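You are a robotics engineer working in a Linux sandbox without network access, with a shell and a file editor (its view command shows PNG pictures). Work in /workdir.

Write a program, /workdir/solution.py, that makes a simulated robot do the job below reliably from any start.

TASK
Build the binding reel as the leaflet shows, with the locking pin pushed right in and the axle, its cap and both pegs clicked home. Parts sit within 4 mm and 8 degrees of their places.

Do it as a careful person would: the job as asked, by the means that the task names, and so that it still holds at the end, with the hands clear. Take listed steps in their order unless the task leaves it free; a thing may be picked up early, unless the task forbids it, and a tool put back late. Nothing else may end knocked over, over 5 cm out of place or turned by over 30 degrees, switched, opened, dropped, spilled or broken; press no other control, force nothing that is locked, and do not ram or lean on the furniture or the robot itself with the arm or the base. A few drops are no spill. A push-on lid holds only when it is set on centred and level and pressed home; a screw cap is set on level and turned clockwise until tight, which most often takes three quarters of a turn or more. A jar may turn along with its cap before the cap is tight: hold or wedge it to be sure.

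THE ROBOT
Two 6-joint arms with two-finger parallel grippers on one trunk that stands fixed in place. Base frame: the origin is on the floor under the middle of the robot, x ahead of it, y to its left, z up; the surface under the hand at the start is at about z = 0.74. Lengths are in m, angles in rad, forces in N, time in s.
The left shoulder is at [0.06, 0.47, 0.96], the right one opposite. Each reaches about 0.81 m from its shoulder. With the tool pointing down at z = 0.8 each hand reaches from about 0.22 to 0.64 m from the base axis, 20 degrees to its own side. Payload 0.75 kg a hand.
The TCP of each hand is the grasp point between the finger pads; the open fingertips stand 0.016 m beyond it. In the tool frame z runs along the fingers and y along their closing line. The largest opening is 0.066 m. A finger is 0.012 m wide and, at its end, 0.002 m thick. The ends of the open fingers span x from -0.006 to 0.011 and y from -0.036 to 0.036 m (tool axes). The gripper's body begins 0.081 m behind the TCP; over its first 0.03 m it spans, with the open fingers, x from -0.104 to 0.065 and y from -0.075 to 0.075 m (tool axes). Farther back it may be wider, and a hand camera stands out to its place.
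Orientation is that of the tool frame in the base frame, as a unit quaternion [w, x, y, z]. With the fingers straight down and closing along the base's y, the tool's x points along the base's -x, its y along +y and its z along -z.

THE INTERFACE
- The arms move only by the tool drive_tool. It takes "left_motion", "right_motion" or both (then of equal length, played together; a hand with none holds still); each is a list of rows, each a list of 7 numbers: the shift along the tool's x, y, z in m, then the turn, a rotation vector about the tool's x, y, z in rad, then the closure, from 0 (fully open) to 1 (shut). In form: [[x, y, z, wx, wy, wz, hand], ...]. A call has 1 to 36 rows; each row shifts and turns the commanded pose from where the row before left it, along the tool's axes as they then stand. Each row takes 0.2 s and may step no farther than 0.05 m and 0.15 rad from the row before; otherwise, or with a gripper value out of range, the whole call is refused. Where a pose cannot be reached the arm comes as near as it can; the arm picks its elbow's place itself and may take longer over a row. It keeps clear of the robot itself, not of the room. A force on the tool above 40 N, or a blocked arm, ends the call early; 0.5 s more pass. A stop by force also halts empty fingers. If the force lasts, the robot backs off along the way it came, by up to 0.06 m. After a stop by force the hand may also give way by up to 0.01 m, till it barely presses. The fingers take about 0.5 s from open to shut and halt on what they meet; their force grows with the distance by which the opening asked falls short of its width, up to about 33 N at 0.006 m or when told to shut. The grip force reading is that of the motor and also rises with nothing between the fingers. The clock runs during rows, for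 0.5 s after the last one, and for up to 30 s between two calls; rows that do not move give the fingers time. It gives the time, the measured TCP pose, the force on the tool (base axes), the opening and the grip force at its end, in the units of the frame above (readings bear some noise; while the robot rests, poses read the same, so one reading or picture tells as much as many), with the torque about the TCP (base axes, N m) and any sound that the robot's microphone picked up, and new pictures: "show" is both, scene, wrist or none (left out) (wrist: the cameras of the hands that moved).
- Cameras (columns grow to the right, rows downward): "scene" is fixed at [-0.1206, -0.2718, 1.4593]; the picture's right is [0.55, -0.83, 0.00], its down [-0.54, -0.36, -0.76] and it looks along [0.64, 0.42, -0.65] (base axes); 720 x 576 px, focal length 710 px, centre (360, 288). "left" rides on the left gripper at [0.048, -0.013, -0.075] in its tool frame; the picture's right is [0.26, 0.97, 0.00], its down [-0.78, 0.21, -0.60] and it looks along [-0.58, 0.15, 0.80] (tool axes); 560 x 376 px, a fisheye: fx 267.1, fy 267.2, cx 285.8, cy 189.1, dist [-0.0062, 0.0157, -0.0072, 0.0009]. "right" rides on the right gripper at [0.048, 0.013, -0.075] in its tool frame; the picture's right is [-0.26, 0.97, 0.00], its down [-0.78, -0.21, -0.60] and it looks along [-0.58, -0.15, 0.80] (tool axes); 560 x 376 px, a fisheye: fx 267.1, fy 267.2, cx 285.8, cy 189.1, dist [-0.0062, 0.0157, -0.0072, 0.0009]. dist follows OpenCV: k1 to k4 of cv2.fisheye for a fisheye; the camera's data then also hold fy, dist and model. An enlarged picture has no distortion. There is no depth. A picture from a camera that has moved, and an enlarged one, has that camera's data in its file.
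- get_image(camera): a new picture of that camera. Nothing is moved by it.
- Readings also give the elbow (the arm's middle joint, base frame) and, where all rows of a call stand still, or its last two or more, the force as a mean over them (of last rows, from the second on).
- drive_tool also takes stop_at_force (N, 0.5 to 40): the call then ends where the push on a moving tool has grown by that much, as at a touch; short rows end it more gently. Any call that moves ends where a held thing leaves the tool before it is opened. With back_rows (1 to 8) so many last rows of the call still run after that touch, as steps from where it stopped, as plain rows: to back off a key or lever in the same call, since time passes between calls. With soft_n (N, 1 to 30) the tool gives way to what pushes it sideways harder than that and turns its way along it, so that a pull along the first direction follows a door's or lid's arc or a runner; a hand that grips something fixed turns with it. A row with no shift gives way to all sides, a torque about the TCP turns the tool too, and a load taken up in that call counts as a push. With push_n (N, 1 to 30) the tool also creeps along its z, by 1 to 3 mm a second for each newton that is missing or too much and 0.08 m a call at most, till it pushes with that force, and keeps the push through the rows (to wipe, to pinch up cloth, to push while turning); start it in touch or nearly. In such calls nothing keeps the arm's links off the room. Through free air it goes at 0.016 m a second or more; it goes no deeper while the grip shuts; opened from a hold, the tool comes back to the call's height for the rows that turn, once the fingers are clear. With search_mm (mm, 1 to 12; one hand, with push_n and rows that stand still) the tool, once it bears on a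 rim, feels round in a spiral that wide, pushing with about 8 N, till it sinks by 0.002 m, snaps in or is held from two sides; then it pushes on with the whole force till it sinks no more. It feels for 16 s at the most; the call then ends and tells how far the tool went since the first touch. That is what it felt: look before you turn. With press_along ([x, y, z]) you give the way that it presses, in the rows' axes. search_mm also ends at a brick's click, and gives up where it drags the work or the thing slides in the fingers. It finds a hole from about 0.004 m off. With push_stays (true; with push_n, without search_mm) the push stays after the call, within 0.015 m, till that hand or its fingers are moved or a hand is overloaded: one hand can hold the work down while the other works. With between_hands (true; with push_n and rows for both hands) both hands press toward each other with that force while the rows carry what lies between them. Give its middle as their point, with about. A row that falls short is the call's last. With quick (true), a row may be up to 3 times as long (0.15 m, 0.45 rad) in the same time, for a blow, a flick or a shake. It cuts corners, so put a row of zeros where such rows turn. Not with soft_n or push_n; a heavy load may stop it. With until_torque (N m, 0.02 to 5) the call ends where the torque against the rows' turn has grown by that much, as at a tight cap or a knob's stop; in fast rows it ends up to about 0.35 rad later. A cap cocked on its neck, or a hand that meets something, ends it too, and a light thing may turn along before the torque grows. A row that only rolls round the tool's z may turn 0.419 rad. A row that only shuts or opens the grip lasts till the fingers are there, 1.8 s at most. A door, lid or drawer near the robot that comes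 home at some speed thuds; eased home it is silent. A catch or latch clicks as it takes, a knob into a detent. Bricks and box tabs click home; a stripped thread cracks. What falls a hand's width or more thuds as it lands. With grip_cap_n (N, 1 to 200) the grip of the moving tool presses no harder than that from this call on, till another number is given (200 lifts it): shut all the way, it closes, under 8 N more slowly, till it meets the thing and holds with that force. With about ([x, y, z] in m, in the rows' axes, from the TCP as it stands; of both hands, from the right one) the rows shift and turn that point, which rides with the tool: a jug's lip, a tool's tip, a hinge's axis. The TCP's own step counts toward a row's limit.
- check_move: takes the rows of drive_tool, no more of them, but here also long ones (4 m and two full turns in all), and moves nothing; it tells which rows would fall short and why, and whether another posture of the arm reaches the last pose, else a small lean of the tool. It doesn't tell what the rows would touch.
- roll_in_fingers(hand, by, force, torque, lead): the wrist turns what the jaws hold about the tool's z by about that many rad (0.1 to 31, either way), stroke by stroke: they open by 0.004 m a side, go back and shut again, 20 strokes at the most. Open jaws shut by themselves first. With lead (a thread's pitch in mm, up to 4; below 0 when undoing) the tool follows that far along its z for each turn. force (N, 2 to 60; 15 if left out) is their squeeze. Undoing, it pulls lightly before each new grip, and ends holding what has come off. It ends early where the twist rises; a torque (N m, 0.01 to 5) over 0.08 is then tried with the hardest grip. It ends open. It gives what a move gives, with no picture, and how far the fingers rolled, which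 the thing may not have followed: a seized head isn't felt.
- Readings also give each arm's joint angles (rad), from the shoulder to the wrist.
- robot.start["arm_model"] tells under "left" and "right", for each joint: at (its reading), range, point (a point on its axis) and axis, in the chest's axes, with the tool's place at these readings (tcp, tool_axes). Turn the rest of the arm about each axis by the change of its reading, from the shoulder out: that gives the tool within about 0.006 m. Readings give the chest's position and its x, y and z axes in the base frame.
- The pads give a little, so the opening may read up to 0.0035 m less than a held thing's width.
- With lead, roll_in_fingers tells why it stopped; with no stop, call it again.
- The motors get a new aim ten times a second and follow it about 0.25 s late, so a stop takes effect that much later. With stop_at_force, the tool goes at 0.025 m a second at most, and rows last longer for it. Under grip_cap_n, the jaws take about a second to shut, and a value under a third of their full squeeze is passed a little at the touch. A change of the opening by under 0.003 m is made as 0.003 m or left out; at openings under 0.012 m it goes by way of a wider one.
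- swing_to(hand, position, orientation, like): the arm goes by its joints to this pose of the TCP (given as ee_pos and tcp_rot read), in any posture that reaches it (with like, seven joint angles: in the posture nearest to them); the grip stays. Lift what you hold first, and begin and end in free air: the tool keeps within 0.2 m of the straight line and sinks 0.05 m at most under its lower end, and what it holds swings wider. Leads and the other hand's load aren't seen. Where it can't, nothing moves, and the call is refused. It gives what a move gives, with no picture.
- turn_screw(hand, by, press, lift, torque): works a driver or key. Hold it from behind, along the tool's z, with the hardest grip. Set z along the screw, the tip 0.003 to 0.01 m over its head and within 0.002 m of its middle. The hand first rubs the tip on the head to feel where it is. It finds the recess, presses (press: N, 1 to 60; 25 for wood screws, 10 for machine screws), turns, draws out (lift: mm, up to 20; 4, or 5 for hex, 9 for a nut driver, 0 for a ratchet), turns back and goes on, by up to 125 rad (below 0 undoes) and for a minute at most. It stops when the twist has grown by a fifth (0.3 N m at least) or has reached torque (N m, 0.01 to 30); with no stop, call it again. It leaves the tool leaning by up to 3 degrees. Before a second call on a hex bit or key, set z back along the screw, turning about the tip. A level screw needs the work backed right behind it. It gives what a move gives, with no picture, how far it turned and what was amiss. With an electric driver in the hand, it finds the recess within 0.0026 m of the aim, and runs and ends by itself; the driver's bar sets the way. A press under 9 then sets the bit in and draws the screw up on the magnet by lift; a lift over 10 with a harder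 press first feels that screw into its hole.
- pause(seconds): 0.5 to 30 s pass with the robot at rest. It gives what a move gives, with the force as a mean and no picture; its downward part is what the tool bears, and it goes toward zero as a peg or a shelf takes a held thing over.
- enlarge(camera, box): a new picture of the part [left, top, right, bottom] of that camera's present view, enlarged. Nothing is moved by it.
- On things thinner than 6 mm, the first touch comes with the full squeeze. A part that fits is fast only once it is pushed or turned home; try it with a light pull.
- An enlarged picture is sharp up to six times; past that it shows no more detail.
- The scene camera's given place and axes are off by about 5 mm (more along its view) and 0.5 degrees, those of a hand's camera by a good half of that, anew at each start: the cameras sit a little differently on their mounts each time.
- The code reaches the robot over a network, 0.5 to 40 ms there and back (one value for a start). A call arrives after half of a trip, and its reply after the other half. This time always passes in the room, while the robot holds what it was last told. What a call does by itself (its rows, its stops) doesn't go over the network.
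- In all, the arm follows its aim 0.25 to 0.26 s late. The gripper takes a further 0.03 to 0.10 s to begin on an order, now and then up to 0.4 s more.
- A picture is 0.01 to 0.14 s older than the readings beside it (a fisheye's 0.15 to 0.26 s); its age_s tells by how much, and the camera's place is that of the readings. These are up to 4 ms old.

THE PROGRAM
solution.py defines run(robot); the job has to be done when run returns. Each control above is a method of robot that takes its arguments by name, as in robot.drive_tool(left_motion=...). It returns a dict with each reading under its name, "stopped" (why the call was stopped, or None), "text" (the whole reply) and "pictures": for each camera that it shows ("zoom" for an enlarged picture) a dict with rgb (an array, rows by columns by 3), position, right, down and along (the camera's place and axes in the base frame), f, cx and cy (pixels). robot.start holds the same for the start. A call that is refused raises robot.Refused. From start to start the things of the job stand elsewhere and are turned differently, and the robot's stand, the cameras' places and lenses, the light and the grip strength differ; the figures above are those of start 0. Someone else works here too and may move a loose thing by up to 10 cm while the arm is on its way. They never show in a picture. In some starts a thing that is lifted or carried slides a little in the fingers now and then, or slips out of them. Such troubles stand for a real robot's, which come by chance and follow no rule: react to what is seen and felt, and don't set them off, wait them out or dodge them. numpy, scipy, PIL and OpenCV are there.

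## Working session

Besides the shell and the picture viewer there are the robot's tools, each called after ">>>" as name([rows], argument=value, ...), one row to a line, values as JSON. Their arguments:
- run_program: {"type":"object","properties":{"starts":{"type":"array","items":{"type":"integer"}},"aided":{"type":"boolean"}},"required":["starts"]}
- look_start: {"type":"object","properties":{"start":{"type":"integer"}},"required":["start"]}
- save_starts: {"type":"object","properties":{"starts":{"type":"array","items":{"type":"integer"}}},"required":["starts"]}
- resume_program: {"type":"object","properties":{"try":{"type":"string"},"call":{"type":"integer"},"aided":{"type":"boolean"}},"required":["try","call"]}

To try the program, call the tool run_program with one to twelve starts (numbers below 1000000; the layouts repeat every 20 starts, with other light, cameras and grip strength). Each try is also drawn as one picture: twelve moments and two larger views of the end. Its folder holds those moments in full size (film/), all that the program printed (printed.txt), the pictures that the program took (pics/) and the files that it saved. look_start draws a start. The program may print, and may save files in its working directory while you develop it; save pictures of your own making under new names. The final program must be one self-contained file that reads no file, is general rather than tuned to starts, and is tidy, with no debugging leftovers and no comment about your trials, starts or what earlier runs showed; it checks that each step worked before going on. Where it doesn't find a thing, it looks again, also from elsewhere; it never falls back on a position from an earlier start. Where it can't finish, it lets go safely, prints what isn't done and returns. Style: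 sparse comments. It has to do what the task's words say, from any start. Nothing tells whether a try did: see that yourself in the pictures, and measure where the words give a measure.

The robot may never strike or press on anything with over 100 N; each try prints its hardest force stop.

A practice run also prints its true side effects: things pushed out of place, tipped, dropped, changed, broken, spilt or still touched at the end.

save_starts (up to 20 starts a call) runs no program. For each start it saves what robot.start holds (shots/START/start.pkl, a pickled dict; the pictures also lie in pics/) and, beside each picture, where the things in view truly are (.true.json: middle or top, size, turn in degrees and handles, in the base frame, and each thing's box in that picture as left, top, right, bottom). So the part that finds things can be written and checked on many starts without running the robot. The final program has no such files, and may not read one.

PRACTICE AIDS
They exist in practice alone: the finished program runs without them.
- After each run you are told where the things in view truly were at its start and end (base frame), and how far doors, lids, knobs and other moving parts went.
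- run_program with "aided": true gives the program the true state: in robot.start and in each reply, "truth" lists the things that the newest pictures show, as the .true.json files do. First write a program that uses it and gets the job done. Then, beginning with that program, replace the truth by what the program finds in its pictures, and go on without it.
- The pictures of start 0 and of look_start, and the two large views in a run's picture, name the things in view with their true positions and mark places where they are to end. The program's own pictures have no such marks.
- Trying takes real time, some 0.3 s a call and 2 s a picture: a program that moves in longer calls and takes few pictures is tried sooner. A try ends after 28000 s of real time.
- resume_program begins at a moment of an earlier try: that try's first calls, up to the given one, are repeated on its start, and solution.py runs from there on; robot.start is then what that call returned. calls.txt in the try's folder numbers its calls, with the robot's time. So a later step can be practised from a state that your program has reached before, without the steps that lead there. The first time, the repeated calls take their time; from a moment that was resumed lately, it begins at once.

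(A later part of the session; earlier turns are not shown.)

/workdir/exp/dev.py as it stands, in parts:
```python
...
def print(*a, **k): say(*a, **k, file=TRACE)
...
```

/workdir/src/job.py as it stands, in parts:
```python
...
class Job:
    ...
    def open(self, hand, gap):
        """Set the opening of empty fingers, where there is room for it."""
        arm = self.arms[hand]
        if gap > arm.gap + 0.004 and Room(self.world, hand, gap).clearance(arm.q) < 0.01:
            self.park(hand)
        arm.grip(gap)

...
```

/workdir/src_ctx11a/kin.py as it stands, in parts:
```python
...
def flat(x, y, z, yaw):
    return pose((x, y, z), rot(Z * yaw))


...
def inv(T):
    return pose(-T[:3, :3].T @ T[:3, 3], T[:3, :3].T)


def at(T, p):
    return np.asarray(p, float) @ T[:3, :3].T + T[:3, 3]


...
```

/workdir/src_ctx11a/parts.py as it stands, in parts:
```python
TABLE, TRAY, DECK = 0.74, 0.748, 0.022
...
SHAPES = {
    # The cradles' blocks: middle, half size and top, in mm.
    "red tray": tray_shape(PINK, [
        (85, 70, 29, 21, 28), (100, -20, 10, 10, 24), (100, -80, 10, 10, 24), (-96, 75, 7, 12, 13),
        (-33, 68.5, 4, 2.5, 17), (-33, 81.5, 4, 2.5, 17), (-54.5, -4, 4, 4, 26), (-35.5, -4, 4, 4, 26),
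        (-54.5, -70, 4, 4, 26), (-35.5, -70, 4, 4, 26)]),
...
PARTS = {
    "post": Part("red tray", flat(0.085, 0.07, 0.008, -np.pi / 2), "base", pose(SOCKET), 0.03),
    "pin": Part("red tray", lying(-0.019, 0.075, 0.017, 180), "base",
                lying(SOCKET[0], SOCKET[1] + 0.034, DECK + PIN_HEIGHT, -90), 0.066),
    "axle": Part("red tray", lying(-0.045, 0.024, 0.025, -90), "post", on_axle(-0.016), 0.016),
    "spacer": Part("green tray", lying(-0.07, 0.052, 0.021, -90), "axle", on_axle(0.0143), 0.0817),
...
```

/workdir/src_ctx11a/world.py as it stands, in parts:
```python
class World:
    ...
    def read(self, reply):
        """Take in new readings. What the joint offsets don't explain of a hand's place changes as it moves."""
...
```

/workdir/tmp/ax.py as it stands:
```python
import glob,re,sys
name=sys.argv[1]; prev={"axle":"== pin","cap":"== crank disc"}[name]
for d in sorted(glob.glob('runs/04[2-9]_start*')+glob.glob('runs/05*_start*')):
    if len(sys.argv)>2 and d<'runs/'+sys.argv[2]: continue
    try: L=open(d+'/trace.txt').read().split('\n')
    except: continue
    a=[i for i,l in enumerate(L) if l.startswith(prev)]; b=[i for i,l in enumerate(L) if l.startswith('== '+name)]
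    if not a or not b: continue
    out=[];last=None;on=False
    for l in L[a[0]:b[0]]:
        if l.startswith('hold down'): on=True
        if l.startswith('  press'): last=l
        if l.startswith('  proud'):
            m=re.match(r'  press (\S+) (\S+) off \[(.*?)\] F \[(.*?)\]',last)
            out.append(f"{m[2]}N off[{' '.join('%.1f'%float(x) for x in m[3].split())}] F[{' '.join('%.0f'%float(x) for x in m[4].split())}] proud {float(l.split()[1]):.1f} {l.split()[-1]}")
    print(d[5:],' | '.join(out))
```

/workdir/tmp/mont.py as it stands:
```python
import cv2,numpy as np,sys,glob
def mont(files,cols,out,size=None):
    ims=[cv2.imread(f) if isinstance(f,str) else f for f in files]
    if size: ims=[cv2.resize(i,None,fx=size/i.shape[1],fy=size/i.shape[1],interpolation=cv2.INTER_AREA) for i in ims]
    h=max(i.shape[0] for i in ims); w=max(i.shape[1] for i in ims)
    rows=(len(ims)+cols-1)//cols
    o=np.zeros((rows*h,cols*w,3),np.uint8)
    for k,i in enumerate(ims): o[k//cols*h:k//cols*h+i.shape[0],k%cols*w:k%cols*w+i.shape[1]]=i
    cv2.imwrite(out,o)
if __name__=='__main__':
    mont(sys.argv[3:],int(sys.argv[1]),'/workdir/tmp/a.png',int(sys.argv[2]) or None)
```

>>> run_program(starts=[118,108,112,113,115,117,119,105], aided=true)

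```text
start 118: the program ran to its end; ended at 497 s after 284 calls; force stops 0; side effects: none; picture: runs/046_start118/film.png
truly, at the start (base frame, m): reel base middle [0.417, 0.146, 0.766], turned -153.0 degrees; reel post middle [0.534, 0.546, 0.808], turned -99.0 degrees; locking pin middle [0.387, 0.559, 0.757], turned -93.0 degrees; spacer middle [0.369, -0.095, 0.761], turned -162.0 degrees; plain disc middle [0.514, -0.063, 0.803], turned -165.0 degrees; binding roll middle [0.515, -0.13, 0.786], turned -162.0 degrees; crank disc middle [0.516, -0.211, 0.803], turned 91.0 degrees; guide bar middle [0.447, 0.459, 0.754], turned 85.0 degrees; reel axle middle [0.398, 0.455, 0.765], turned -94.0 degrees; axle cap middle [0.371, -0.177, 0.762], turned 94.0 degrees; guide peg middle [0.544, 0.455, 0.776], turned -93.0 degrees; guide peg middle [0.54, 0.395, 0.776], turned -93.0 degrees; green parts tray middle [0.44, -0.145, 0.755], turned -89.0 degrees; binding reel leaflet middle [0.726, 0.15, 0.873], turned -90.0 degrees; red parts tray middle [0.445, 0.481, 0.754], turned -93.0 degrees
truly, at the end (base frame, m): reel base middle [0.405, 0.126, 0.766], turned 167.0 degrees; reel post middle [0.477, 0.086, 0.822], turned -14.0 degrees; locking pin middle [0.48, 0.095, 0.778], turned 166.0 degrees; spacer middle [0.369, -0.095, 0.761], turned -162.0 degrees; plain disc middle [0.514, -0.063, 0.803], turned -165.0 degrees; binding roll middle [0.515, -0.13, 0.786], turned -162.0 degrees; crank disc middle [0.516, -0.211, 0.803], turned 91.0 degrees; guide bar middle [0.447, 0.458, 0.754], turned 85.0 degrees; reel axle middle [0.429, 0.097, 0.861], turned -102.0 degrees; axle cap middle [0.371, -0.177, 0.762], turned 94.0 degrees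; guide peg middle [0.544, 0.455, 0.776], turned -93.0 degrees; guide peg middle [0.54, 0.395, 0.776], turned -93.0 degrees; red parts tray middle [0.445, 0.481, 0.754], turned -93.0 degrees
END

start 108: the program ran to its end; ended at 482 s after 301 calls; force stops 0; side effects: none; picture: runs/046_start108/film.png
truly, at the start (base frame, m): reel base middle [0.428, 0.116, 0.766], turned 142.0 degrees; reel post middle [0.524, 0.511, 0.808], turned -98.0 degrees; locking pin middle [0.377, 0.521, 0.757], turned -92.0 degrees; spacer middle [0.374, -0.138, 0.761], turned -163.0 degrees; plain disc middle [0.519, -0.109, 0.803], turned -166.0 degrees; binding roll middle [0.519, -0.176, 0.786], turned -163.0 degrees; crank disc middle [0.519, -0.257, 0.803], turned 90.0 degrees; guide bar middle [0.475, 0.457, 0.754], turned 20.0 degrees; reel axle middle [0.391, 0.417, 0.765], turned -93.0 degrees; axle cap middle [0.374, -0.22, 0.762], turned 93.0 degrees; guide peg middle [0.536, 0.42, 0.776], turned -92.0 degrees; guide peg middle [0.534, 0.36, 0.776], turned -92.0 degrees; green parts tray middle [0.444, -0.19, 0.755], turned -90.0 degrees
truly, at the end (base frame, m): reel base middle [0.407, 0.105, 0.766], turned 178.0 degrees; reel post middle [0.485, 0.081, 0.822], turned -1.0 degrees; locking pin middle [0.486, 0.09, 0.778], turned 179.0 degrees; spacer middle [0.374, -0.138, 0.761], turned -163.0 degrees; plain disc middle [0.519, -0.109, 0.803], turned -166.0 degrees; binding roll middle [0.519, -0.176, 0.786], turned -163.0 degrees; crank disc middle [0.519, -0.257, 0.803], turned 90.0 degrees; guide bar middle [0.475, 0.457, 0.754], turned 20.0 degrees; reel axle middle [0.436, 0.082, 0.861], turned -90.0 degrees; axle cap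 middle [0.374, -0.22, 0.762], turned 93.0 degrees; guide peg middle [0.535, 0.42, 0.776], turned -92.0 degrees; guide peg middle [0.533, 0.36, 0.776], turned -92.0 degrees; red parts tray middle [0.436, 0.444, 0.754], turned -92.0 degrees
END

start 112: the program ran to its end; ended at 569 s after 348 calls; force stops 0; side effects: none; picture: runs/046_start112/film.png
truly, at the start (base frame, m): reel base middle [0.483, 0.308, 0.766], turned -94.0 degrees; reel post middle [0.579, 0.66, 0.808], turned -96.0 degrees; locking pin middle [0.432, 0.665, 0.757], turned -90.0 degrees; spacer middle [0.416, 0.02, 0.761], turned -161.0 degrees; plain disc middle [0.56, 0.054, 0.803], turned -163.0 degrees; binding roll middle [0.563, -0.013, 0.786], turned -161.0 degrees; crank disc middle [0.566, -0.094, 0.803], turned 93.0 degrees; guide bar middle [0.522, 0.561, 0.754], turned -105.0 degrees; reel axle middle [0.449, 0.562, 0.765], turned -91.0 degrees; axle cap middle [0.419, -0.062, 0.762], turned 95.0 degrees; guide peg middle [0.594, 0.57, 0.776], turned -90.0 degrees; guide peg middle [0.594, 0.51, 0.776], turned -90.0 degrees; green parts tray middle [0.488, -0.029, 0.755], turned -88.0 degrees
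truly, at the end (base frame, m): reel base middle [0.459, 0.208, 0.766], turned 174.0 degrees; reel post middle [0.535, 0.178, 0.822], turned -6.0 degrees; locking pin middle [0.536, 0.187, 0.778], turned 175.0 degrees; spacer middle [0.416, 0.02, 0.761], turned -161.0 degrees; plain disc middle [0.56, 0.054, 0.803], turned -163.0 degrees; binding roll middle [0.563, -0.013, 0.786], turned -161.0 degrees; crank disc middle [0.566, -0.094, 0.803], turned 93.0 degrees; guide bar middle [0.522, 0.561, 0.754], turned -105.0 degrees; reel axle middle [0.486, 0.183, 0.861], turned -92.0 degrees; axle cap middle [0.419, -0.062, 0.762], turned 95.0 degrees; guide peg middle [0.594, 0.57, 0.776], turned -90.0 degrees; guide peg middle [0.594, 0.51, 0.776], turned -90.0 degrees; red parts tray middle [0.494, 0.59, 0.754], turned -90.0 degrees
END

start 113: the program ran to its end; ended at 572 s after 334 calls; force stops 0; side effects: none; picture: runs/046_start113/film.png
truly, at the start (base frame, m): reel base middle [0.411, 0.28, 0.766], turned 105.0 degrees; reel post middle [0.529, 0.66, 0.808], turned -96.0 degrees; locking pin middle [0.382, 0.665, 0.757], turned -90.0 degrees; spacer middle [0.381, 0.027, 0.761], turned -170.0 degrees; plain disc middle [0.528, 0.037, 0.803], turned -173.0 degrees; binding roll middle [0.52, -0.029, 0.786], turned -170.0 degrees; crank disc middle [0.509, -0.11, 0.803], turned 83.0 degrees; guide bar middle [0.449, 0.566, 0.754], turned 71.0 degrees; reel axle middle [0.399, 0.562, 0.765], turned -91.0 degrees; axle cap middle [0.37, -0.054, 0.762], turned 86.0 degrees; guide peg middle [0.544, 0.57, 0.776], turned -90.0 degrees; guide peg middle [0.544, 0.51, 0.776], turned -90.0 degrees; green parts tray middle [0.444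, -0.034, 0.755], turned -97.0 degrees; binding reel leaflet middle [0.724, 0.313, 0.873], turned -91.0 degrees
truly, at the end (base frame, m): reel base middle [0.408, 0.217, 0.766], turned 178.0 degrees; reel post middle [0.486, 0.192, 0.822], turned -2.0 degrees; locking pin middle [0.486, 0.201, 0.778], turned 178.0 degrees; spacer middle [0.381, 0.027, 0.761], turned -170.0 degrees; plain disc middle [0.528, 0.037, 0.803], turned -173.0 degrees; binding roll middle [0.52, -0.029, 0.786], turned -170.0 degrees; crank disc middle [0.509, -0.11, 0.803], turned 83.0 degrees; guide bar middle [0.449, 0.566, 0.754], turned 71.0 degrees; reel axle middle [0.436, 0.194, 0.861], turned -89.0 degrees; axle cap middle [0.37, -0.054, 0.762], turned 86.0 degrees; guide peg middle [0.544, 0.57, 0.776], turned -90.0 degrees; guide peg middle [0.544, 0.51, 0.776], turned -90.0 degrees; red parts tray middle [0.444, 0.59, 0.754], turned -90.0 degrees
END

start 115: the program ran to its end; ended at 507 s after 298 calls; force stops 0; side effects: none; picture: runs/046_start115/film.png
truly, at the start (base frame, m): reel base middle [0.477, 0.205, 0.766], turned -156.0 degrees; reel post middle [0.579, 0.61, 0.808], turned -96.0 degrees; locking pin middle [0.432, 0.615, 0.757], turned -90.0 degrees; spacer middle [0.416, -0.036, 0.761], turned -168.0 degrees; plain disc middle [0.563, -0.021, 0.803], turned -171.0 degrees; binding roll middle [0.557, -0.088, 0.786], turned -168.0 degrees; crank disc middle [0.549, -0.169, 0.803], turned 85.0 degrees; guide bar middle [0.509, 0.511, 0.754], turned -72.0 degrees; reel axle middle [0.449, 0.512, 0.765], turned -91.0 degrees; axle cap middle [0.408, -0.118, 0.762], turned 88.0 degrees; guide peg middle [0.594, 0.52, 0.776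], turned -90.0 degrees; guide peg middle [0.594, 0.46, 0.776], turned -90.0 degrees; green parts tray middle [0.481, -0.095, 0.755], turned -95.0 degrees
truly, at the end (base frame, m): reel base middle [0.449, 0.149, 0.766], turned 178.0 degrees; reel post middle [0.528, 0.125, 0.822], turned -2.0 degrees; locking pin middle [0.529, 0.134, 0.778], turned 178.0 degrees; spacer middle [0.416, -0.036, 0.761], turned -168.0 degrees; plain disc middle [0.563, -0.021, 0.803], turned -171.0 degrees; binding roll middle [0.557, -0.088, 0.786], turned -168.0 degrees; crank disc middle [0.549, -0.169, 0.803], turned 85.0 degrees; guide bar middle [0.508, 0.511, 0.754], turned -73.0 degrees; reel axle middle [0.479, 0.126, 0.861], turned -84.0 degrees; axle cap middle [0.408, -0.118, 0.762], turned 88.0 degrees; guide peg middle [0.593, 0.52, 0.776], turned -90.0 degrees; guide peg middle [0.593, 0.46, 0.776], turned -90.0 degrees; red parts tray middle [0.493, 0.54, 0.754], turned -90.0 degrees
END

start 117: the program ran to its end; ended at 577 s after 340 calls; force stops 0; side effects: none; picture: runs/046_start117/film.png
truly, at the start (base frame, m): reel base middle [0.46, 0.248, 0.766], turned 152.0 degrees; reel post middle [0.564, 0.604, 0.808], turned -94.0 degrees; locking pin middle [0.417, 0.606, 0.757], turned -89.0 degrees; spacer middle [0.417, -0.091, 0.761], turned -155.0 degrees; plain disc middle [0.556, -0.043, 0.803], turned -158.0 degrees; binding roll middle [0.565, -0.11, 0.786], turned -155.0 degrees; crank disc middle [0.576, -0.19, 0.803], turned 98.0 degrees; guide bar middle [0.489, 0.493, 0.754], turned -88.0 degrees; reel axle middle [0.436, 0.504, 0.765], turned -89.0 degrees; axle cap middle [0.427, -0.172, 0.762], turned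 101.0 degrees; guide peg middle [0.581, 0.515, 0.776], turned -89.0 degrees; guide peg middle [0.583, 0.455, 0.776], turned -89.0 degrees; green parts tray middle [0.493, -0.133, 0.755], turned -82.0 degrees
truly, at the end (base frame, m): reel base middle [0.44, 0.13, 0.766], turned 177.0 degrees; reel post middle [0.518, 0.104, 0.822], turned -3.0 degrees; locking pin middle [0.519, 0.114, 0.778], turned 178.0 degrees; spacer middle [0.417, -0.091, 0.761], turned -155.0 degrees; plain disc middle [0.556, -0.043, 0.803], turned -158.0 degrees; binding roll middle [0.565, -0.11, 0.786], turned -155.0 degrees; crank disc middle [0.576, -0.19, 0.803], turned 98.0 degrees; guide bar middle [0.489, 0.493, 0.754], turned -88.0 degrees; reel axle middle [0.469, 0.107, 0.861], turned -16.0 degrees; axle cap middle [0.427, -0.172, 0.762], turned 101.0 degrees; guide peg middle [0.581, 0.515, 0.776], turned -89.0 degrees; guide peg middle [0.583, 0.455, 0.776], turned -89.0 degrees; red parts tray middle [0.481, 0.533, 0.754], turned -89.0 degrees
END

start 119: the program ran to its end; ended at 655 s after 382 calls; force stops 0; side effects: none; picture: runs/046_start119/film.png
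truly, at the start (base frame, m): reel base middle [0.402, 0.217, 0.766], turned -109.0 degrees; reel post middle [0.474, 0.613, 0.808], turned -94.0 degrees; locking pin middle [0.327, 0.612, 0.757], turned -88.0 degrees; spacer middle [0.317, -0.064, 0.761], turned -164.0 degrees; plain disc middle [0.463, -0.038, 0.803], turned -167.0 degrees; binding roll middle [0.461, -0.105, 0.786], turned -164.0 degrees; crank disc middle [0.459, -0.186, 0.803], turned 89.0 degrees; guide bar middle [0.429, 0.547, 0.754], turned 62.0 degrees; reel axle middle [0.348, 0.509, 0.765], turned -88.0 degrees; axle cap middle [0.315, -0.146, 0.762], turned 92.0 degrees; guide peg middle [0.492, 0.523, 0.776], turned -88.0 degrees; guide peg middle [0.495, 0.463, 0.776], turned -88.0 degrees; green parts tray middle [0.386, -0.118, 0.755], turned -91.0 degrees; binding reel leaflet middle [0.689, 0.187, 0.873], turned -84.0 degrees; red parts tray middle [0.392, 0.539, 0.754], turned -88.0 degrees
truly, at the end (base frame, m): reel base middle [0.345, 0.157, 0.766], turned 173.0 degrees; reel post middle [0.42, 0.125, 0.822], turned -8.0 degrees; locking pin middle [0.422, 0.134, 0.778], turned 173.0 degrees; spacer middle [0.317, -0.064, 0.761], turned -164.0 degrees; plain disc middle [0.463, -0.038, 0.803], turned -167.0 degrees; binding roll middle [0.461, -0.105, 0.786], turned -164.0 degrees; crank disc middle [0.459, -0.186, 0.803], turned 89.0 degrees; guide bar middle [0.429, 0.547, 0.754], turned 62.0 degrees; reel axle middle [0.372, 0.131, 0.861], turned -95.0 degrees; axle cap middle [0.315, -0.146, 0.762], turned 92.0 degrees; guide peg middle [0.492, 0.523, 0.776], turned -88.0 degrees; guide peg middle [0.495, 0.463, 0.776], turned -88.0 degrees; red parts tray middle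 [0.391, 0.539, 0.754], turned -88.0 degrees
END

start 105: the program ran to its end; ended at 965 s after 549 calls; force stops 0; side effects: none; picture: runs/046_start105/film.png
truly, at the start (base frame, m): reel base middle [0.506, 0.109, 0.766], turned 45.0 degrees; reel post middle [0.58, 0.513, 0.808], turned -99.0 degrees; locking pin middle [0.434, 0.527, 0.757], turned -93.0 degrees; spacer middle [0.424, -0.138, 0.761], turned -163.0 degrees; plain disc middle [0.569, -0.109, 0.803], turned -166.0 degrees; binding roll middle [0.569, -0.176, 0.786], turned -163.0 degrees; crank disc middle [0.569, -0.257, 0.803], turned 90.0 degrees; guide bar middle [0.513, 0.421, 0.754], turned -129.0 degrees; reel axle middle [0.445, 0.423, 0.765], turned -94.0 degrees; axle cap middle [0.424, -0.22, 0.762], turned 93.0 degrees; guide peg middle [0.59, 0.422, 0.776], turned -93.0 degrees; guide peg middle [0.587, 0.363, 0.776], turned -93.0 degrees; green parts tray middle [0.494, -0.19, 0.755], turned -90.0 degrees
truly, at the end (base frame, m): reel base middle [0.46, 0.115, 0.766], turned 176.0 degrees; reel post middle [0.538, 0.089, 0.822], turned -4.0 degrees; locking pin middle [0.539, 0.098, 0.778], turned 177.0 degrees; spacer middle [0.424, -0.138, 0.761], turned -163.0 degrees; plain disc middle [0.569, -0.109, 0.803], turned -162.0 degrees; binding roll middle [0.569, -0.176, 0.786], turned -163.0 degrees; crank disc middle [0.569, -0.257, 0.803], turned 90.0 degrees; guide bar middle [0.513, 0.421, 0.754], turned -129.0 degrees; reel axle middle [0.489, 0.092, 0.861], turned -91.0 degrees; axle cap middle [0.424, -0.22, 0.762], turned 93.0 degrees; guide peg middle [0.59, 0.422, 0.776], turned -93.0 degrees; guide peg middle [0.587, 0.363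, 0.776], turned -93.0 degrees; red parts tray middle [0.492, 0.448, 0.754], turned -93.0 degrees
Trying again: the right hand can't reach that far.
 END
```

```bash
cd /workdir; python tmp/ax.py axle 046; for s in 113 117 119 118; do echo == $s; awk '/== pin/{p=1} p' runs/046_start$s/trace.txt | grep -v "^ #" | awk '/engaged/{q=1} q' | cut -c1-120; done; grep -B12 -A3 "Trying" runs/046_start105/trace.txt | cut -c1-200
```

```text
046_start105 3N off[1.6 0.7 -1.2] F[-3 -3 12] proud 2.3 False | 11N off[-8.1 0.2 -6.0] F[-6 -5 17] proud 0.5 True
046_start108 11N off[0.4 -0.5 -7.8] F[3 -2 12] proud 0.4 True
046_start112 11N off[2.2 0.5 -5.8] F[2 -0 12] proud 0.4 True
046_start113 3N off[1.3 0.9 -0.8] F[-3 -1 9] proud 2.2 False | 11N off[-6.4 1.0 -5.7] F[-6 -4 17] proud 0.8 True
046_start115 3N off[1.9 1.3 -0.7] F[-2 -3 12] proud 2.6 False | 11N off[-7.4 0.8 -5.6] F[-6 -6 19] proud 0.3 True
046_start117 3N off[2.1 0.3 -0.7] F[-3 -1 9] proud 2.7 False | 11N off[-8.9 3.2 -5.6] F[-7 -4 17] proud 0.5 True
046_start118 11N off[1.3 0.1 -9.6] F[3 -3 14] proud 0.2 True
046_start119 3N off[2.1 0.1 -1.3] F[-2 -0 9] proud 2.5 False | 11N off[-0.6 1.1 -7.7] F[3 -2 11] proud 0.7 True
== 113
  engaged [-0.1  -0.58  5.33]
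  press 0.3 1.5 off [ 0.08  0.52 -0.02] F [-2.63 -1.46  5.7 ] 
  press -3.0 3 off [ 1.29  0.87 -0.81] F [-3.3  -1.29  9.01] 
  proud 2.213716555284242 [-0.01 -0.24  2.21 -0.35  1.59 -0.  ] False
push axle left 0.62
  press 1.6 1.5 off [ 0.1  -0.32  0.09] F [-2.08 -1.58  2.81] 
  press -2.0 1.5 off [-0.23  0.59 -1.79] F [-0.28 -1.38  2.76] 
hold down [0.03 0.07 0.02] [ 0.08  0.68 -0.73]
  holding [1.1, 1.4, 23.4] [ 5.2  -0.07  1.82  0.61 -0.45 -0.5 ]
  press -3.9 4 off [-1.41  0.84 -2.9 ] F [3.74 3.13 4.88] 
  press -4.4 7 off [-0.52  1.63 -4.11] F [-2.44 -1.9  11.23] 
  press -5.6 9 off [-1.06  3.03 -4.23] F [-0.58  1.16 12.45] 
  press -5.7 11 off [-1.13  2.8  -4.46] F [-0.97  0.44 11.97] 
   #321 drive_tool ['heard: snap'] 
  press -6.0 11 off [-6.4   0.96 -5.72] F [-5.81 -4.35 17.14] W
  proud 0.8232097600759085 [-1.2  -0.49  0.82 -0.44  0.64  0.01] True
  TRUE axle age 0 [ 3.21  0.01 -1.  ] tilt 91 base [0.408, 0.217, 0.766] 178.0
== axle call 332 t 561.3 real 1052 cpu 132
== end call 334 t 572.1 real 1063 cpu 133
== 117
  engaged [-0.72 -0.76  8.28]
  press 3.3 1.5 off [-0.95 -0.14  0.63] F [-2.41  0.7   0.8 ] 
  press -2.4 3 off [ 2.1   0.33 -0.69] F [-2.63 -1.28  9.37] 
  proud 2.6994109053960402 [-0.34  0.19  2.7   0.14  2.2   0.  ] False
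push axle left 0.72
  press 3.3 1.5 off [-0.1  -1.    0.68] F [-1.29 -2.36  3.56] 
  press -2.0 1.5 off [-0.35  2.75 -0.86] F [-2.93 -3.61  4.77] 
hold down [0.03 0.07 0.02] [ 0.08  0.68 -0.73]
  holding [5.1, 2.4, 22.4] [ 2.74  0.55  0.13  0.78  0.06 -0.77]
  press -2.9 4 off [-0.77  3.   -1.9 ] F [3.09 1.07 4.64] 
  press -3.4 7 off [-1.26  3.1  -2.64] F [0.32 1.49 7.56] 
  press -4.1 9 off [-1.12  3.11 -3.09] F [ 0.16  0.48 10.  ] 
  press -4.6 11 off [-1.03  2.67 -3.43] F [-1.21 -0.41 12.7 ] 
   #328 drive_tool ['heard: snap'] 
  press -4.9 11 off [-8.88  3.23 -5.56] F [-6.93 -4.12 17.21] W
  proud 0.4752663532392124 [-0.38  0.12  0.48  0.6  -0.14 -0.01] True
  TRUE axle age 0 [ 1.84 -0.55 -1.  ] tilt 91 base [0.44, 0.13, 0.766] 177.0
== axle call 339 t 571.1 real 1075 cpu 135
== end call 340 t 577.5 real 1081 cpu 135
== 119
  engaged [-0.57 -0.53  6.76]
  press 1.8 1.5 off [-0.37  0.03 -0.07] F [-1.97 -0.3   4.73] 
  press -3.1 3 off [ 2.15  0.13 -1.26] F [-2.47 -0.27  9.41] 
  proud 2.541760983284254 [-0.2   0.31  2.54 -0.22  1.72  0.  ] False
push axle left 0.39
  press 1.6 1.5 off [ 0.5  -2.28  0.44] F [ 0.45 -2.74  2.19] 
  press -2.0 1.5 off [ 0.54 -0.73 -2.13] F [-1.12 -2.26  1.18] 
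hold down [-0.01  0.07  0.02] [ 0.06  0.52 -0.85]
  holding [1.4, 2.9, 21.8] [ 1.79  0.44  0.46  0.36 -0.26 -0.14]
  press -5.6 4 off [-1.2   0.79 -5.12] F [2.59 3.44 4.65] 
  press -6.6 7 off [-0.58  1.14 -6.07] F [-0.99 -1.3   8.42] 
  press -7.6 9 off [-0.43  0.8  -6.33] F [-0.87 -1.7  11.51] 
   #370 drive_tool ['heard: snap'] 
  press -7.8 11 off [-0.56  1.09 -7.73] F [ 2.95 -2.37 11.08] 
  proud 0.6525001162241764 [ 0.02  0.1   0.65 -0.12  0.56  0.  ] True
  TRUE axle age 0 [ 2.03  0.52 -1.  ] tilt 91 base [0.345, 0.157, 0.766] 173.0
== axle call 381 t 649.3 real 1109 cpu 164
== end call 382 t 655.2 real 1114 cpu 164
== 118
  engaged [-0.86 -0.33  7.46]
  press 2.5 1.5 off [-0.51  0.25 -0.1 ] F [-1.66  1.52  1.22] 
  press -3.1 3 off [ 3.24  0.45 -1.4 ] F [-4.07 -3.   11.53] 
hold down [0.11 0.07 0.02] [ 0.06  0.52 -0.85]
  holding [1.0, 2.5, 22.9] [ 1.78  1.77  1.62  0.4  -0.52  0.1 ]
  press -3.3 4 off [ 4.82  2.14 -2.08] F [1.67 1.12 4.72] 
  press -3.6 7 off [ 4.17  2.29 -2.17] F [ 1.83 -0.4   9.62] 
  press -3.7 9 off [ 3.75  1.9  -2.55] F [2.81 0.09 8.69] 
  press -4.0 11 off [ 2.99  1.98 -3.01] F [ 1.68 -2.23 14.01] 
   #270 drive_tool ['heard: snap'] 
  press -4.5 11 off [ 1.28  0.05 -9.58] F [ 3.28 -3.47 14.17] W
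  proud 0.16080583204597768 [ 0.21  0.07  0.16  0.3  -0.71 -0.  ] True
  TRUE axle age 0 [ 2.09  0.86 -1.  ] tilt 91 base [0.405, 0.126, 0.766] 167.0
== axle call 283 t 491.6 real 927 cpu 127
== end call 284 t 497.3 real 932 cpu 127
    step 0.2 lag 4.9 z 9 drag 7.6 [10.7, 6.8, -2.6]
    step 0.35 lag 2.3 z 9 drag 8.0 [8.9, 5.7, -1.9]
    step 0.53 lag -0.3 z 9 drag 8.0 [8.4, 7.1, -1.8]
    step 0.73 lag -4.8 z 11 drag 7.2 [4.7, 7.9, -0.5]
    step 0.98 lag -26.3 z 11 drag 6.2 [4.5, -1.2, -2.0]
  shove left [ 0.13+0.06j -0.92+0.39j  0.06+0.j  ] [-0.05 -0.47 -0.88] part 1.23 strain 0.51
 #90 l: base 0.72/0.14/104 22.1mm 16.9d; red tray 0.87/0.64/83 1.5mm 0.1d; green tray -
  miss [-13.11 -18.   -16.78] of 29.0
base off [  50.12  -51.91 -108.06] -1.0 0.68
 #95 r: base 0.07/0.00/10 0.3mm 0.3d; base 0.20/0.04/21 10.5mm 2.4d; base 0.78/0.61/35 37.4mm 0.3d
    step 0.2 lag -1.8 z 13 drag 8.7 [-8.1, -14.4, -1.7]
    step 0.43 lag -5.9 z 17 drag 7.7 [-9.3, -14.6, 0.9]
Trying again: the right hand can't reach that far.
SEARCH base [0.51 0.1  0.77]
 #106 find s base True 0.95/0.93/177 [527. 130. 766.] 0.63/0.42/146 [525. 135. 772.] true [0.525, 0.135, 0.766] 0
 #111 l: red tray 1.00/0.00/45 1.3mm 0.2d; green tray 0.91/0.64/110 3.1mm 0.3d
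```

```bash
cd /workdir; cat > tmp/sh.py <<'EOF'
import glob,re,numpy as np
A=[];B=[]
for d in sorted(glob.glob('runs/04[5-9]_start*')):
    L=open(d+'/trace.txt').read().split('\n')
    for i,l in enumerate(L):
        if l.startswith('  shove') or (l.startswith('base off') and L[i+1].startswith(' #') and 'base' in L[i+1] and L[i+2].startswith('    step')):
            m=re.findall(r'base (\S+)/(\S+)/(\S+) (\S+)mm (\S+)d',L[i+1].replace(';',''))
            if m: (A if l.startswith('  shove') else B).append((float(m[-1][1]),d[5:],m[-1]))
for S in A,B:
    print(len(S))
    for s in sorted(S)[:10]: print(s)
EOF
python tmp/sh.py; grep -h "^  shove" runs/04[56]*/trace.txt | awk '{print $(NF-2)}' | sort -n | awk '{printf "%s ", $1}'
```

```text
121
(0.02, '046_start105', ('0.61', '0.02', '200', '1.8', '0.6'))
(0.14, '046_start105', ('0.72', '0.14', '104', '22.1', '16.9'))
(0.24, '045_start114', ('0.43', '0.24', '151', '30.6', '17.3'))
(0.28, '045_start125', ('0.58', '0.28', '134', '23.0', '12.0'))
(0.31, '046_start105', ('0.62', '0.31', '131', '21.8', '12.0'))
(0.5, '045_start113', ('0.85', '0.50', '153', '3.4', '2.0'))
(0.51, '046_start113', ('0.89', '0.51', '157', '3.6', '2.0'))
(0.57, '045_start130', ('0.82', '0.57', '142', '5.0', '0.5'))
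(0.6, '045_start127', ('0.90', '0.60', '182', '3.3', '1.7'))
(0.61, '045_start125', ('0.95', '0.61', '154', '10.6', '1.5'))
122
(0.04, '045_start119', ('1.00', '0.04', '107', '0.1', '0.2'))
(0.04, '046_start119', ('1.00', '0.04', '106', '0.3', '0.2'))
(0.06, '046_start105', ('0.62', '0.06', '175', '19.6', '1.0'))
(0.21, '045_start130', ('0.83', '0.21', '147', '3.1', '0.3'))
(0.49, '045_start127', ('0.82', '0.49', '139', '1.3', '0.1'))
(0.52, '046_start108', ('0.77', '0.52', '211', '0.9', '0.3'))
(0.56, '046_start105', ('0.81', '0.56', '236', '0.6', '0.2'))
(0.57, '045_start125', ('0.73', '0.57', '164', '0.9', '0.2'))
(0.57, '045_start125', ('0.81', '0.57', '234', '1.9', '0.3'))
(0.57, '045_start130', ('0.83', '0.57', '59', '0.3', '0.2'))
0.62 0.76 0.82 0.82 0.88 0.91 0.93 0.93 0.93 0.93 0.94 0.94 0.94 0.95 0.95 0.96 0.96 0.96 0.96 0.96 0.96 0.96 0.96 0.96 0.96 0.96 0.96 0.97 0.97 0.97 0.97 0.97 0.97 0.97 0.98 0.98 0.98 0.98 0.98 0.98 0.98 0.98 0.98 0.98 0.98 0.99 0.99 0.99 0.99 0.99 0.99 0.99 1.0 1.0 1.0 1.0 1.0 1.0 1.0 1.0 1.0 1.0 1.0 1.0 1.0 1.0 1.0 1.0 1.01 1.01 1.01 1.01 1.01 1.01 1.01 1.01 1.01 1.01 1.01 1.01 1.01 1.01 1.01 1.01 1.02 1.02 1.02 1.02 1.02 1.02 1.03 1.03 1.03 1.03 1.03 1.03 1.03 1.03 1.04 1.04 1.04 1.04 1.04 1.05 1.05 1.05 1.05 1.05 1.05 1.06 1.06 1.07 1.07 1.09 1.09 1.13 1.16 1.17 1.21 1.21 1.23 
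```

```bash
cd /workdir; ls runs/045_start119; cat > tmp/fin.py <<'EOF'
exec(open('/workdir/tmp/lib.py').read())
TRUE = {"reel base": "base", "reel post": "post", "locking pin": "pin", "binding roll": "roll", "guide bar": "bar","reel axle": "axle", "axle cap": "cap", "guide peg": "peg"}
np.set_printoptions(precision=1)
for d in sorted(glob.glob(f'/workdir/runs/{sys.argv[1]}*')):
    L=pickle.load(open(d+'/log.pkl','rb'))
    last=[r for n,name,kw,r in L if r.get('truth') and any(t['name']=='reel base' for t in r['truth'])][-1]['truth']
    T={TRUE.get(t['name'],t['name']):t for t in last}
    B=flat(*T['base']['centre'][:2],TABLE,np.radians(T['base']['yaw']))
    print(d[-3:],*[f"{n[:5]} {((at(inv(B),T[n]['centre'])-at(PARTS[n].place,SHAPES[n].middle))*1000).round().astype(int)}t{T[n].get('tilt')}" for n in PARTS if n in T])
print(T['cap'])
EOF
python tmp/fin.py 045
```

```text
calls.txt
film
film.png
log.pkl
looks
pics
printed.txt
solution.py
trace.txt
112 post [1 1 0]t91 pin [0 0 1]t91 axle [ 2  0 -1]t91 space [ 3  0 -1]t91 plain [ 3  0 -2]t91 roll [ 3  0 -2]t91 crank [ 3  0 -3]t91 cap [ 2  0 -2]t91 bar [-1  0  0]t0
113 post [1 0 0]t91 pin [ 1 -1  1]t91 plain [ 2 -1 -1]t91 roll [ 3  0 -2]t91 crank [ 2  1 -3]t91 cap [ 2  0 -2]t91 bar [  13 -296  -44]t0
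114 post [1 1 0]t91 pin [0 0 1]t91 plain [ 2  0 -2]t91 roll [ 2  0 -2]t89 crank [ 2  1 -3]t91 cap [ 1  0 -2]t91 bar [-1  1  0]t0
115 post [1 0 0]t91 pin [0 0 1]t91 plain [ 1  0 -1]t91 roll [ 2  0 -2]t91 crank [ 2  0 -3]t91 cap [ 1  1 -2]t91 bar [-2  0  0]t0
116 post [ 1 -1  0]t91 pin [ 0 -1  1]t91 axle [ 3 -1 -1]t91 space [ 2  0 -1]t91 plain [ 2 -1 -1]t91 roll [ 2 -1 -2]t91 crank [ 3  0 -3]t91 cap [ 1  0 -2]t91 bar [-1  0  0]t0
117 post [1 0 0]t91 pin [ 1 -1  1]t91 plain [ 2  1 -1]t91 roll [ 2  0 -2]t91 crank [ 2  0 -3]t91 cap [ 2  1 -2]t91 bar [-1  0  0]t0
118 post [1 0 0]t91 pin [ 0 -1  1]t91 plain [10  1 -9]t103 roll [  9   2 -14]t103 crank [  9   2 -22]t104 cap [  8   2 -21]t103 bar [-2  0  0]t0
119 post [1 0 0]t91 pin [ 2 -1  1]t91 axle [ 3  0 -1]t91 space [ 2  0 -1]t91 plain [ 2  0 -1]t91 roll [ 3  0 -2]t92 crank [ 3  0 -3]t92 cap [ 3  0 -2]t91 bar [-1  1  0]t1
120 post [0 0 0]t91 pin [0 0 1]t91 plain [ 1  0 -1]t91 roll [ 1  0 -2]t91 crank [ 1  0 -3]t91 cap [ 1  1 -2]t91 bar [-1  1  1]t1
125 post [1 0 0]t91 pin [0 0 1]t91 plain [ 2  0 -2]t91 roll [ 3  0 -2]t91 crank [ 3 -1 -3]t91 cap [ 1  0 -2]t91 bar [-2  0  0]t1
127 post [1 0 0]t91 pin [ 1 -1  1]t91 plain [ 3  0 -2]t91 roll [ 3  1 -2]t91 crank [ 3  1 -3]t91 cap [ 1  0 -2]t91 bar [-2  0  0]t0
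130 post [1 0 0]t91 pin [ 1 -1  1]t91 axle [ 2  0 -1]t91 space [ 1  0 -1]t91 plain [ 2  0 -2]t91 roll [ 2  0 -2]t91 crank [ 3  1 -3]t91 cap [ 2  1 -2]t91 bar [0 0 0]t0
{'name': 'axle cap', 'centre': [0.325, 0.189, 0.86], 'size': [0.028, 0.028, 0.02], 'yaw': 86.0, 'tilt': 91, 'foot_top_z': [0.841, 0.879]}
```

```bash
cd /workdir; for d in runs/04[0-1,4-6]_start*; do awk -v d=${d:5} '/== survey/{p=1} p&&/^(SEARCH|Trying|Giving)/{s=s " | " substr($0,1,48)} END{if(s)print d s}' $d/trace.txt | cut -c1-330; done
```

```text
040_start41 | Trying again: the left arm was stopped: stopped  | SEARCH axle [0.39 0.07 0.86] | Trying again: the axle lies where the fingers ca | Trying again: the axle lies where the fingers ca
040_start42 | Trying again: injected drop.
040_start44 | Trying again: the base didn't slide as expected. | SEARCH base [0.5  0.24 0.77] | Trying again: the left arm was stopped: stopped  | SEARCH axle [0.45 0.51 0.81] | Trying again: the axle lies where the fingers ca | Trying again: the axle lies where the fingers ca
040_start46 | Trying again: the right arm was stopped: stopped | SEARCH crank disc [ 0.51 -0.2   0.85] | Trying again: injected drop. | SEARCH first peg [0.51 0.5  0.81] | Trying again: the first peg is nowhere to be see | SEARCH first peg [ 0.39  0.2  -0.97] | Trying again: the first peg is nowhere to be see | SEARCH first peg 
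040_start47 | Trying again: injected drop. | SEARCH first peg [0.56 0.54 0.81] | Trying again: the first peg is nowhere to be see | SEARCH first peg [ 0.39  0.2  -0.97] | Trying again: the first peg is nowhere to be see | SEARCH first peg [ 0.39  0.2  -0.97]
040_start49 | Trying again: the left arm was stopped: stopped  | Trying again: the bar lies where the fingers can | Trying again: the bar lies where the fingers can
040_start50 | Trying again: the base didn't slide as expected. | SEARCH base [0.32 0.21 0.77] | Trying again: the fingers missed the pin. | Trying again: no room to hold the base down. | Trying again: the right arm fell short. | Trying again: the right arm fell short. | Trying again: the right arm was stopped: stopped
040_start52 | Trying again: the left arm was stopped: stopped  | SEARCH axle [0.42 0.42 0.8 ] | Trying again: the fingers missed the axle. | Trying again: the fingers missed the axle. | Trying again: injected drop. | SEARCH second peg [0.59 0.49 0.83] | Trying again: the second peg is nowhere to be se | SEARCH second peg [ 0.39 
040_start55 | Trying again: injected drop. | SEARCH base [0.44 0.14 0.77] | Trying again: the post and its place couldn't be | SEARCH base [0.44 0.14 0.77] | Trying again: the post and its place couldn't be | SEARCH base [0.44 0.14 0.77] | SEARCH first peg [0.59 0.52 0.78] | Trying again: the first peg lies where the finge | Try
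040_start57 | Trying again: the fingers missed the bar. | Trying again: the fingers missed the bar.
041_start61 | Trying again: the base didn't slide as expected. | SEARCH base [0.43 0.17 0.77] | Trying again: injected drop. | SEARCH post [0.59 0.25 0.96] | Trying again: the post lies where the fingers ca | Trying again: the post lies where the fingers ca | Trying again: injected drop. | SEARCH first peg [0.55 0.44 0.82] | Try
041_start63 | Trying again: injected drop. | SEARCH axle [0.49 0.24 0.98] | Trying again: injected drop. | SEARCH spacer [ 0.42 -0.09  0.8 ] | Trying again: injected drop. | SEARCH crank disc [ 0.51 -0.1   1.05]
041_start66 | Trying again: injected drop. | SEARCH post [0.55 0.19 0.95] | Trying again: the post lies where the fingers ca | Trying again: the post lies where the fingers ca | Trying again: injected drop. | SEARCH first peg [0.55 0.41 0.86]
041_start68 | Trying again: injected drop. | SEARCH post [0.56 0.41 0.92] | Trying again: injected drop. | SEARCH first peg [0.49 0.22 0.86]
041_start70 | Trying again: injected drop. | SEARCH post [0.45 0.66 0.89] | Trying again: injected drop. | SEARCH pin [0.45 0.49 0.85] | Trying again: injected drop. | SEARCH roll [ 0.41 -0.03  0.86] | Trying again: injected drop. | SEARCH first peg [0.41 0.31 0.88] | Trying again: the left arm was stopped: stopped  | SEARCH fir
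041_start75 | Trying again: injected drop. | SEARCH pin [0.55 0.48 0.88] | Trying again: injected drop. | SEARCH axle [0.5  0.3  0.98] | Trying again: injected drop. | SEARCH roll [0.33 0.11 0.9 ] | Trying again: injected drop. | SEARCH crank disc [ 0.49 -0.07  1.07] | Trying again: the right arm was stopped: stopped | SEARCH cr
044_start101 | SEARCH plain disc [ 0.53 -0.09  0.8 ]
044_start104 | Trying again: the base didn't slide as expected. | SEARCH base [0.49 0.15 0.77]
044_start107 | Trying again: the base didn't slide as expected. | SEARCH base [0.43 0.14 0.77]
044_start109 | Trying again: the base didn't slide as expected. | SEARCH base [0.49 0.26 0.77] | Trying again: the base didn't slide as expected. | SEARCH base [0.44 0.26 0.77] | Trying again: the left hand lost its load. | SEARCH spacer [0.32 0.18 0.86] | SEARCH plain disc [0.51 0.04 0.8 ]
044_start110 | Trying again: the right arm was stopped: stopped | Trying again: the right arm was stopped: stopped | Trying again: the roll lies where the fingers ca | Trying again: the roll lies where the fingers ca | Giving up: the roll lies where the fingers can't
044_start111 | Trying again: the right arm was stopped: stopped | Trying again: the left arm was stopped: stopped 
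045_start113 | Trying again: the bar lies where the fingers can | Trying again: the bar lies where the fingers can | SEARCH base [0.4  0.21 0.77] | SEARCH bar [0.68 0.24 0.75] | Giving up: the bar lies where the fingers can't 
045_start114 | Trying again: the base didn't slide as expected. | SEARCH base [0.43 0.18 0.77] | Trying again: the left hand lost its load. | SEARCH axle [0.4  0.55 0.81] | Trying again: the right hand lost its load. | SEARCH roll [ 0.49 -0.11  0.86]
045_start120 | Trying again: the cap won't go in. | Trying again: the cap won't go in. | SEARCH base [0.46 0.12 0.77]
045_start127 | Trying again: the left hand lost its load. | SEARCH bar [0.5  0.52 0.79]
046_start105 | Trying again: the right hand can't reach that fa | SEARCH base [0.51 0.1  0.77]
```

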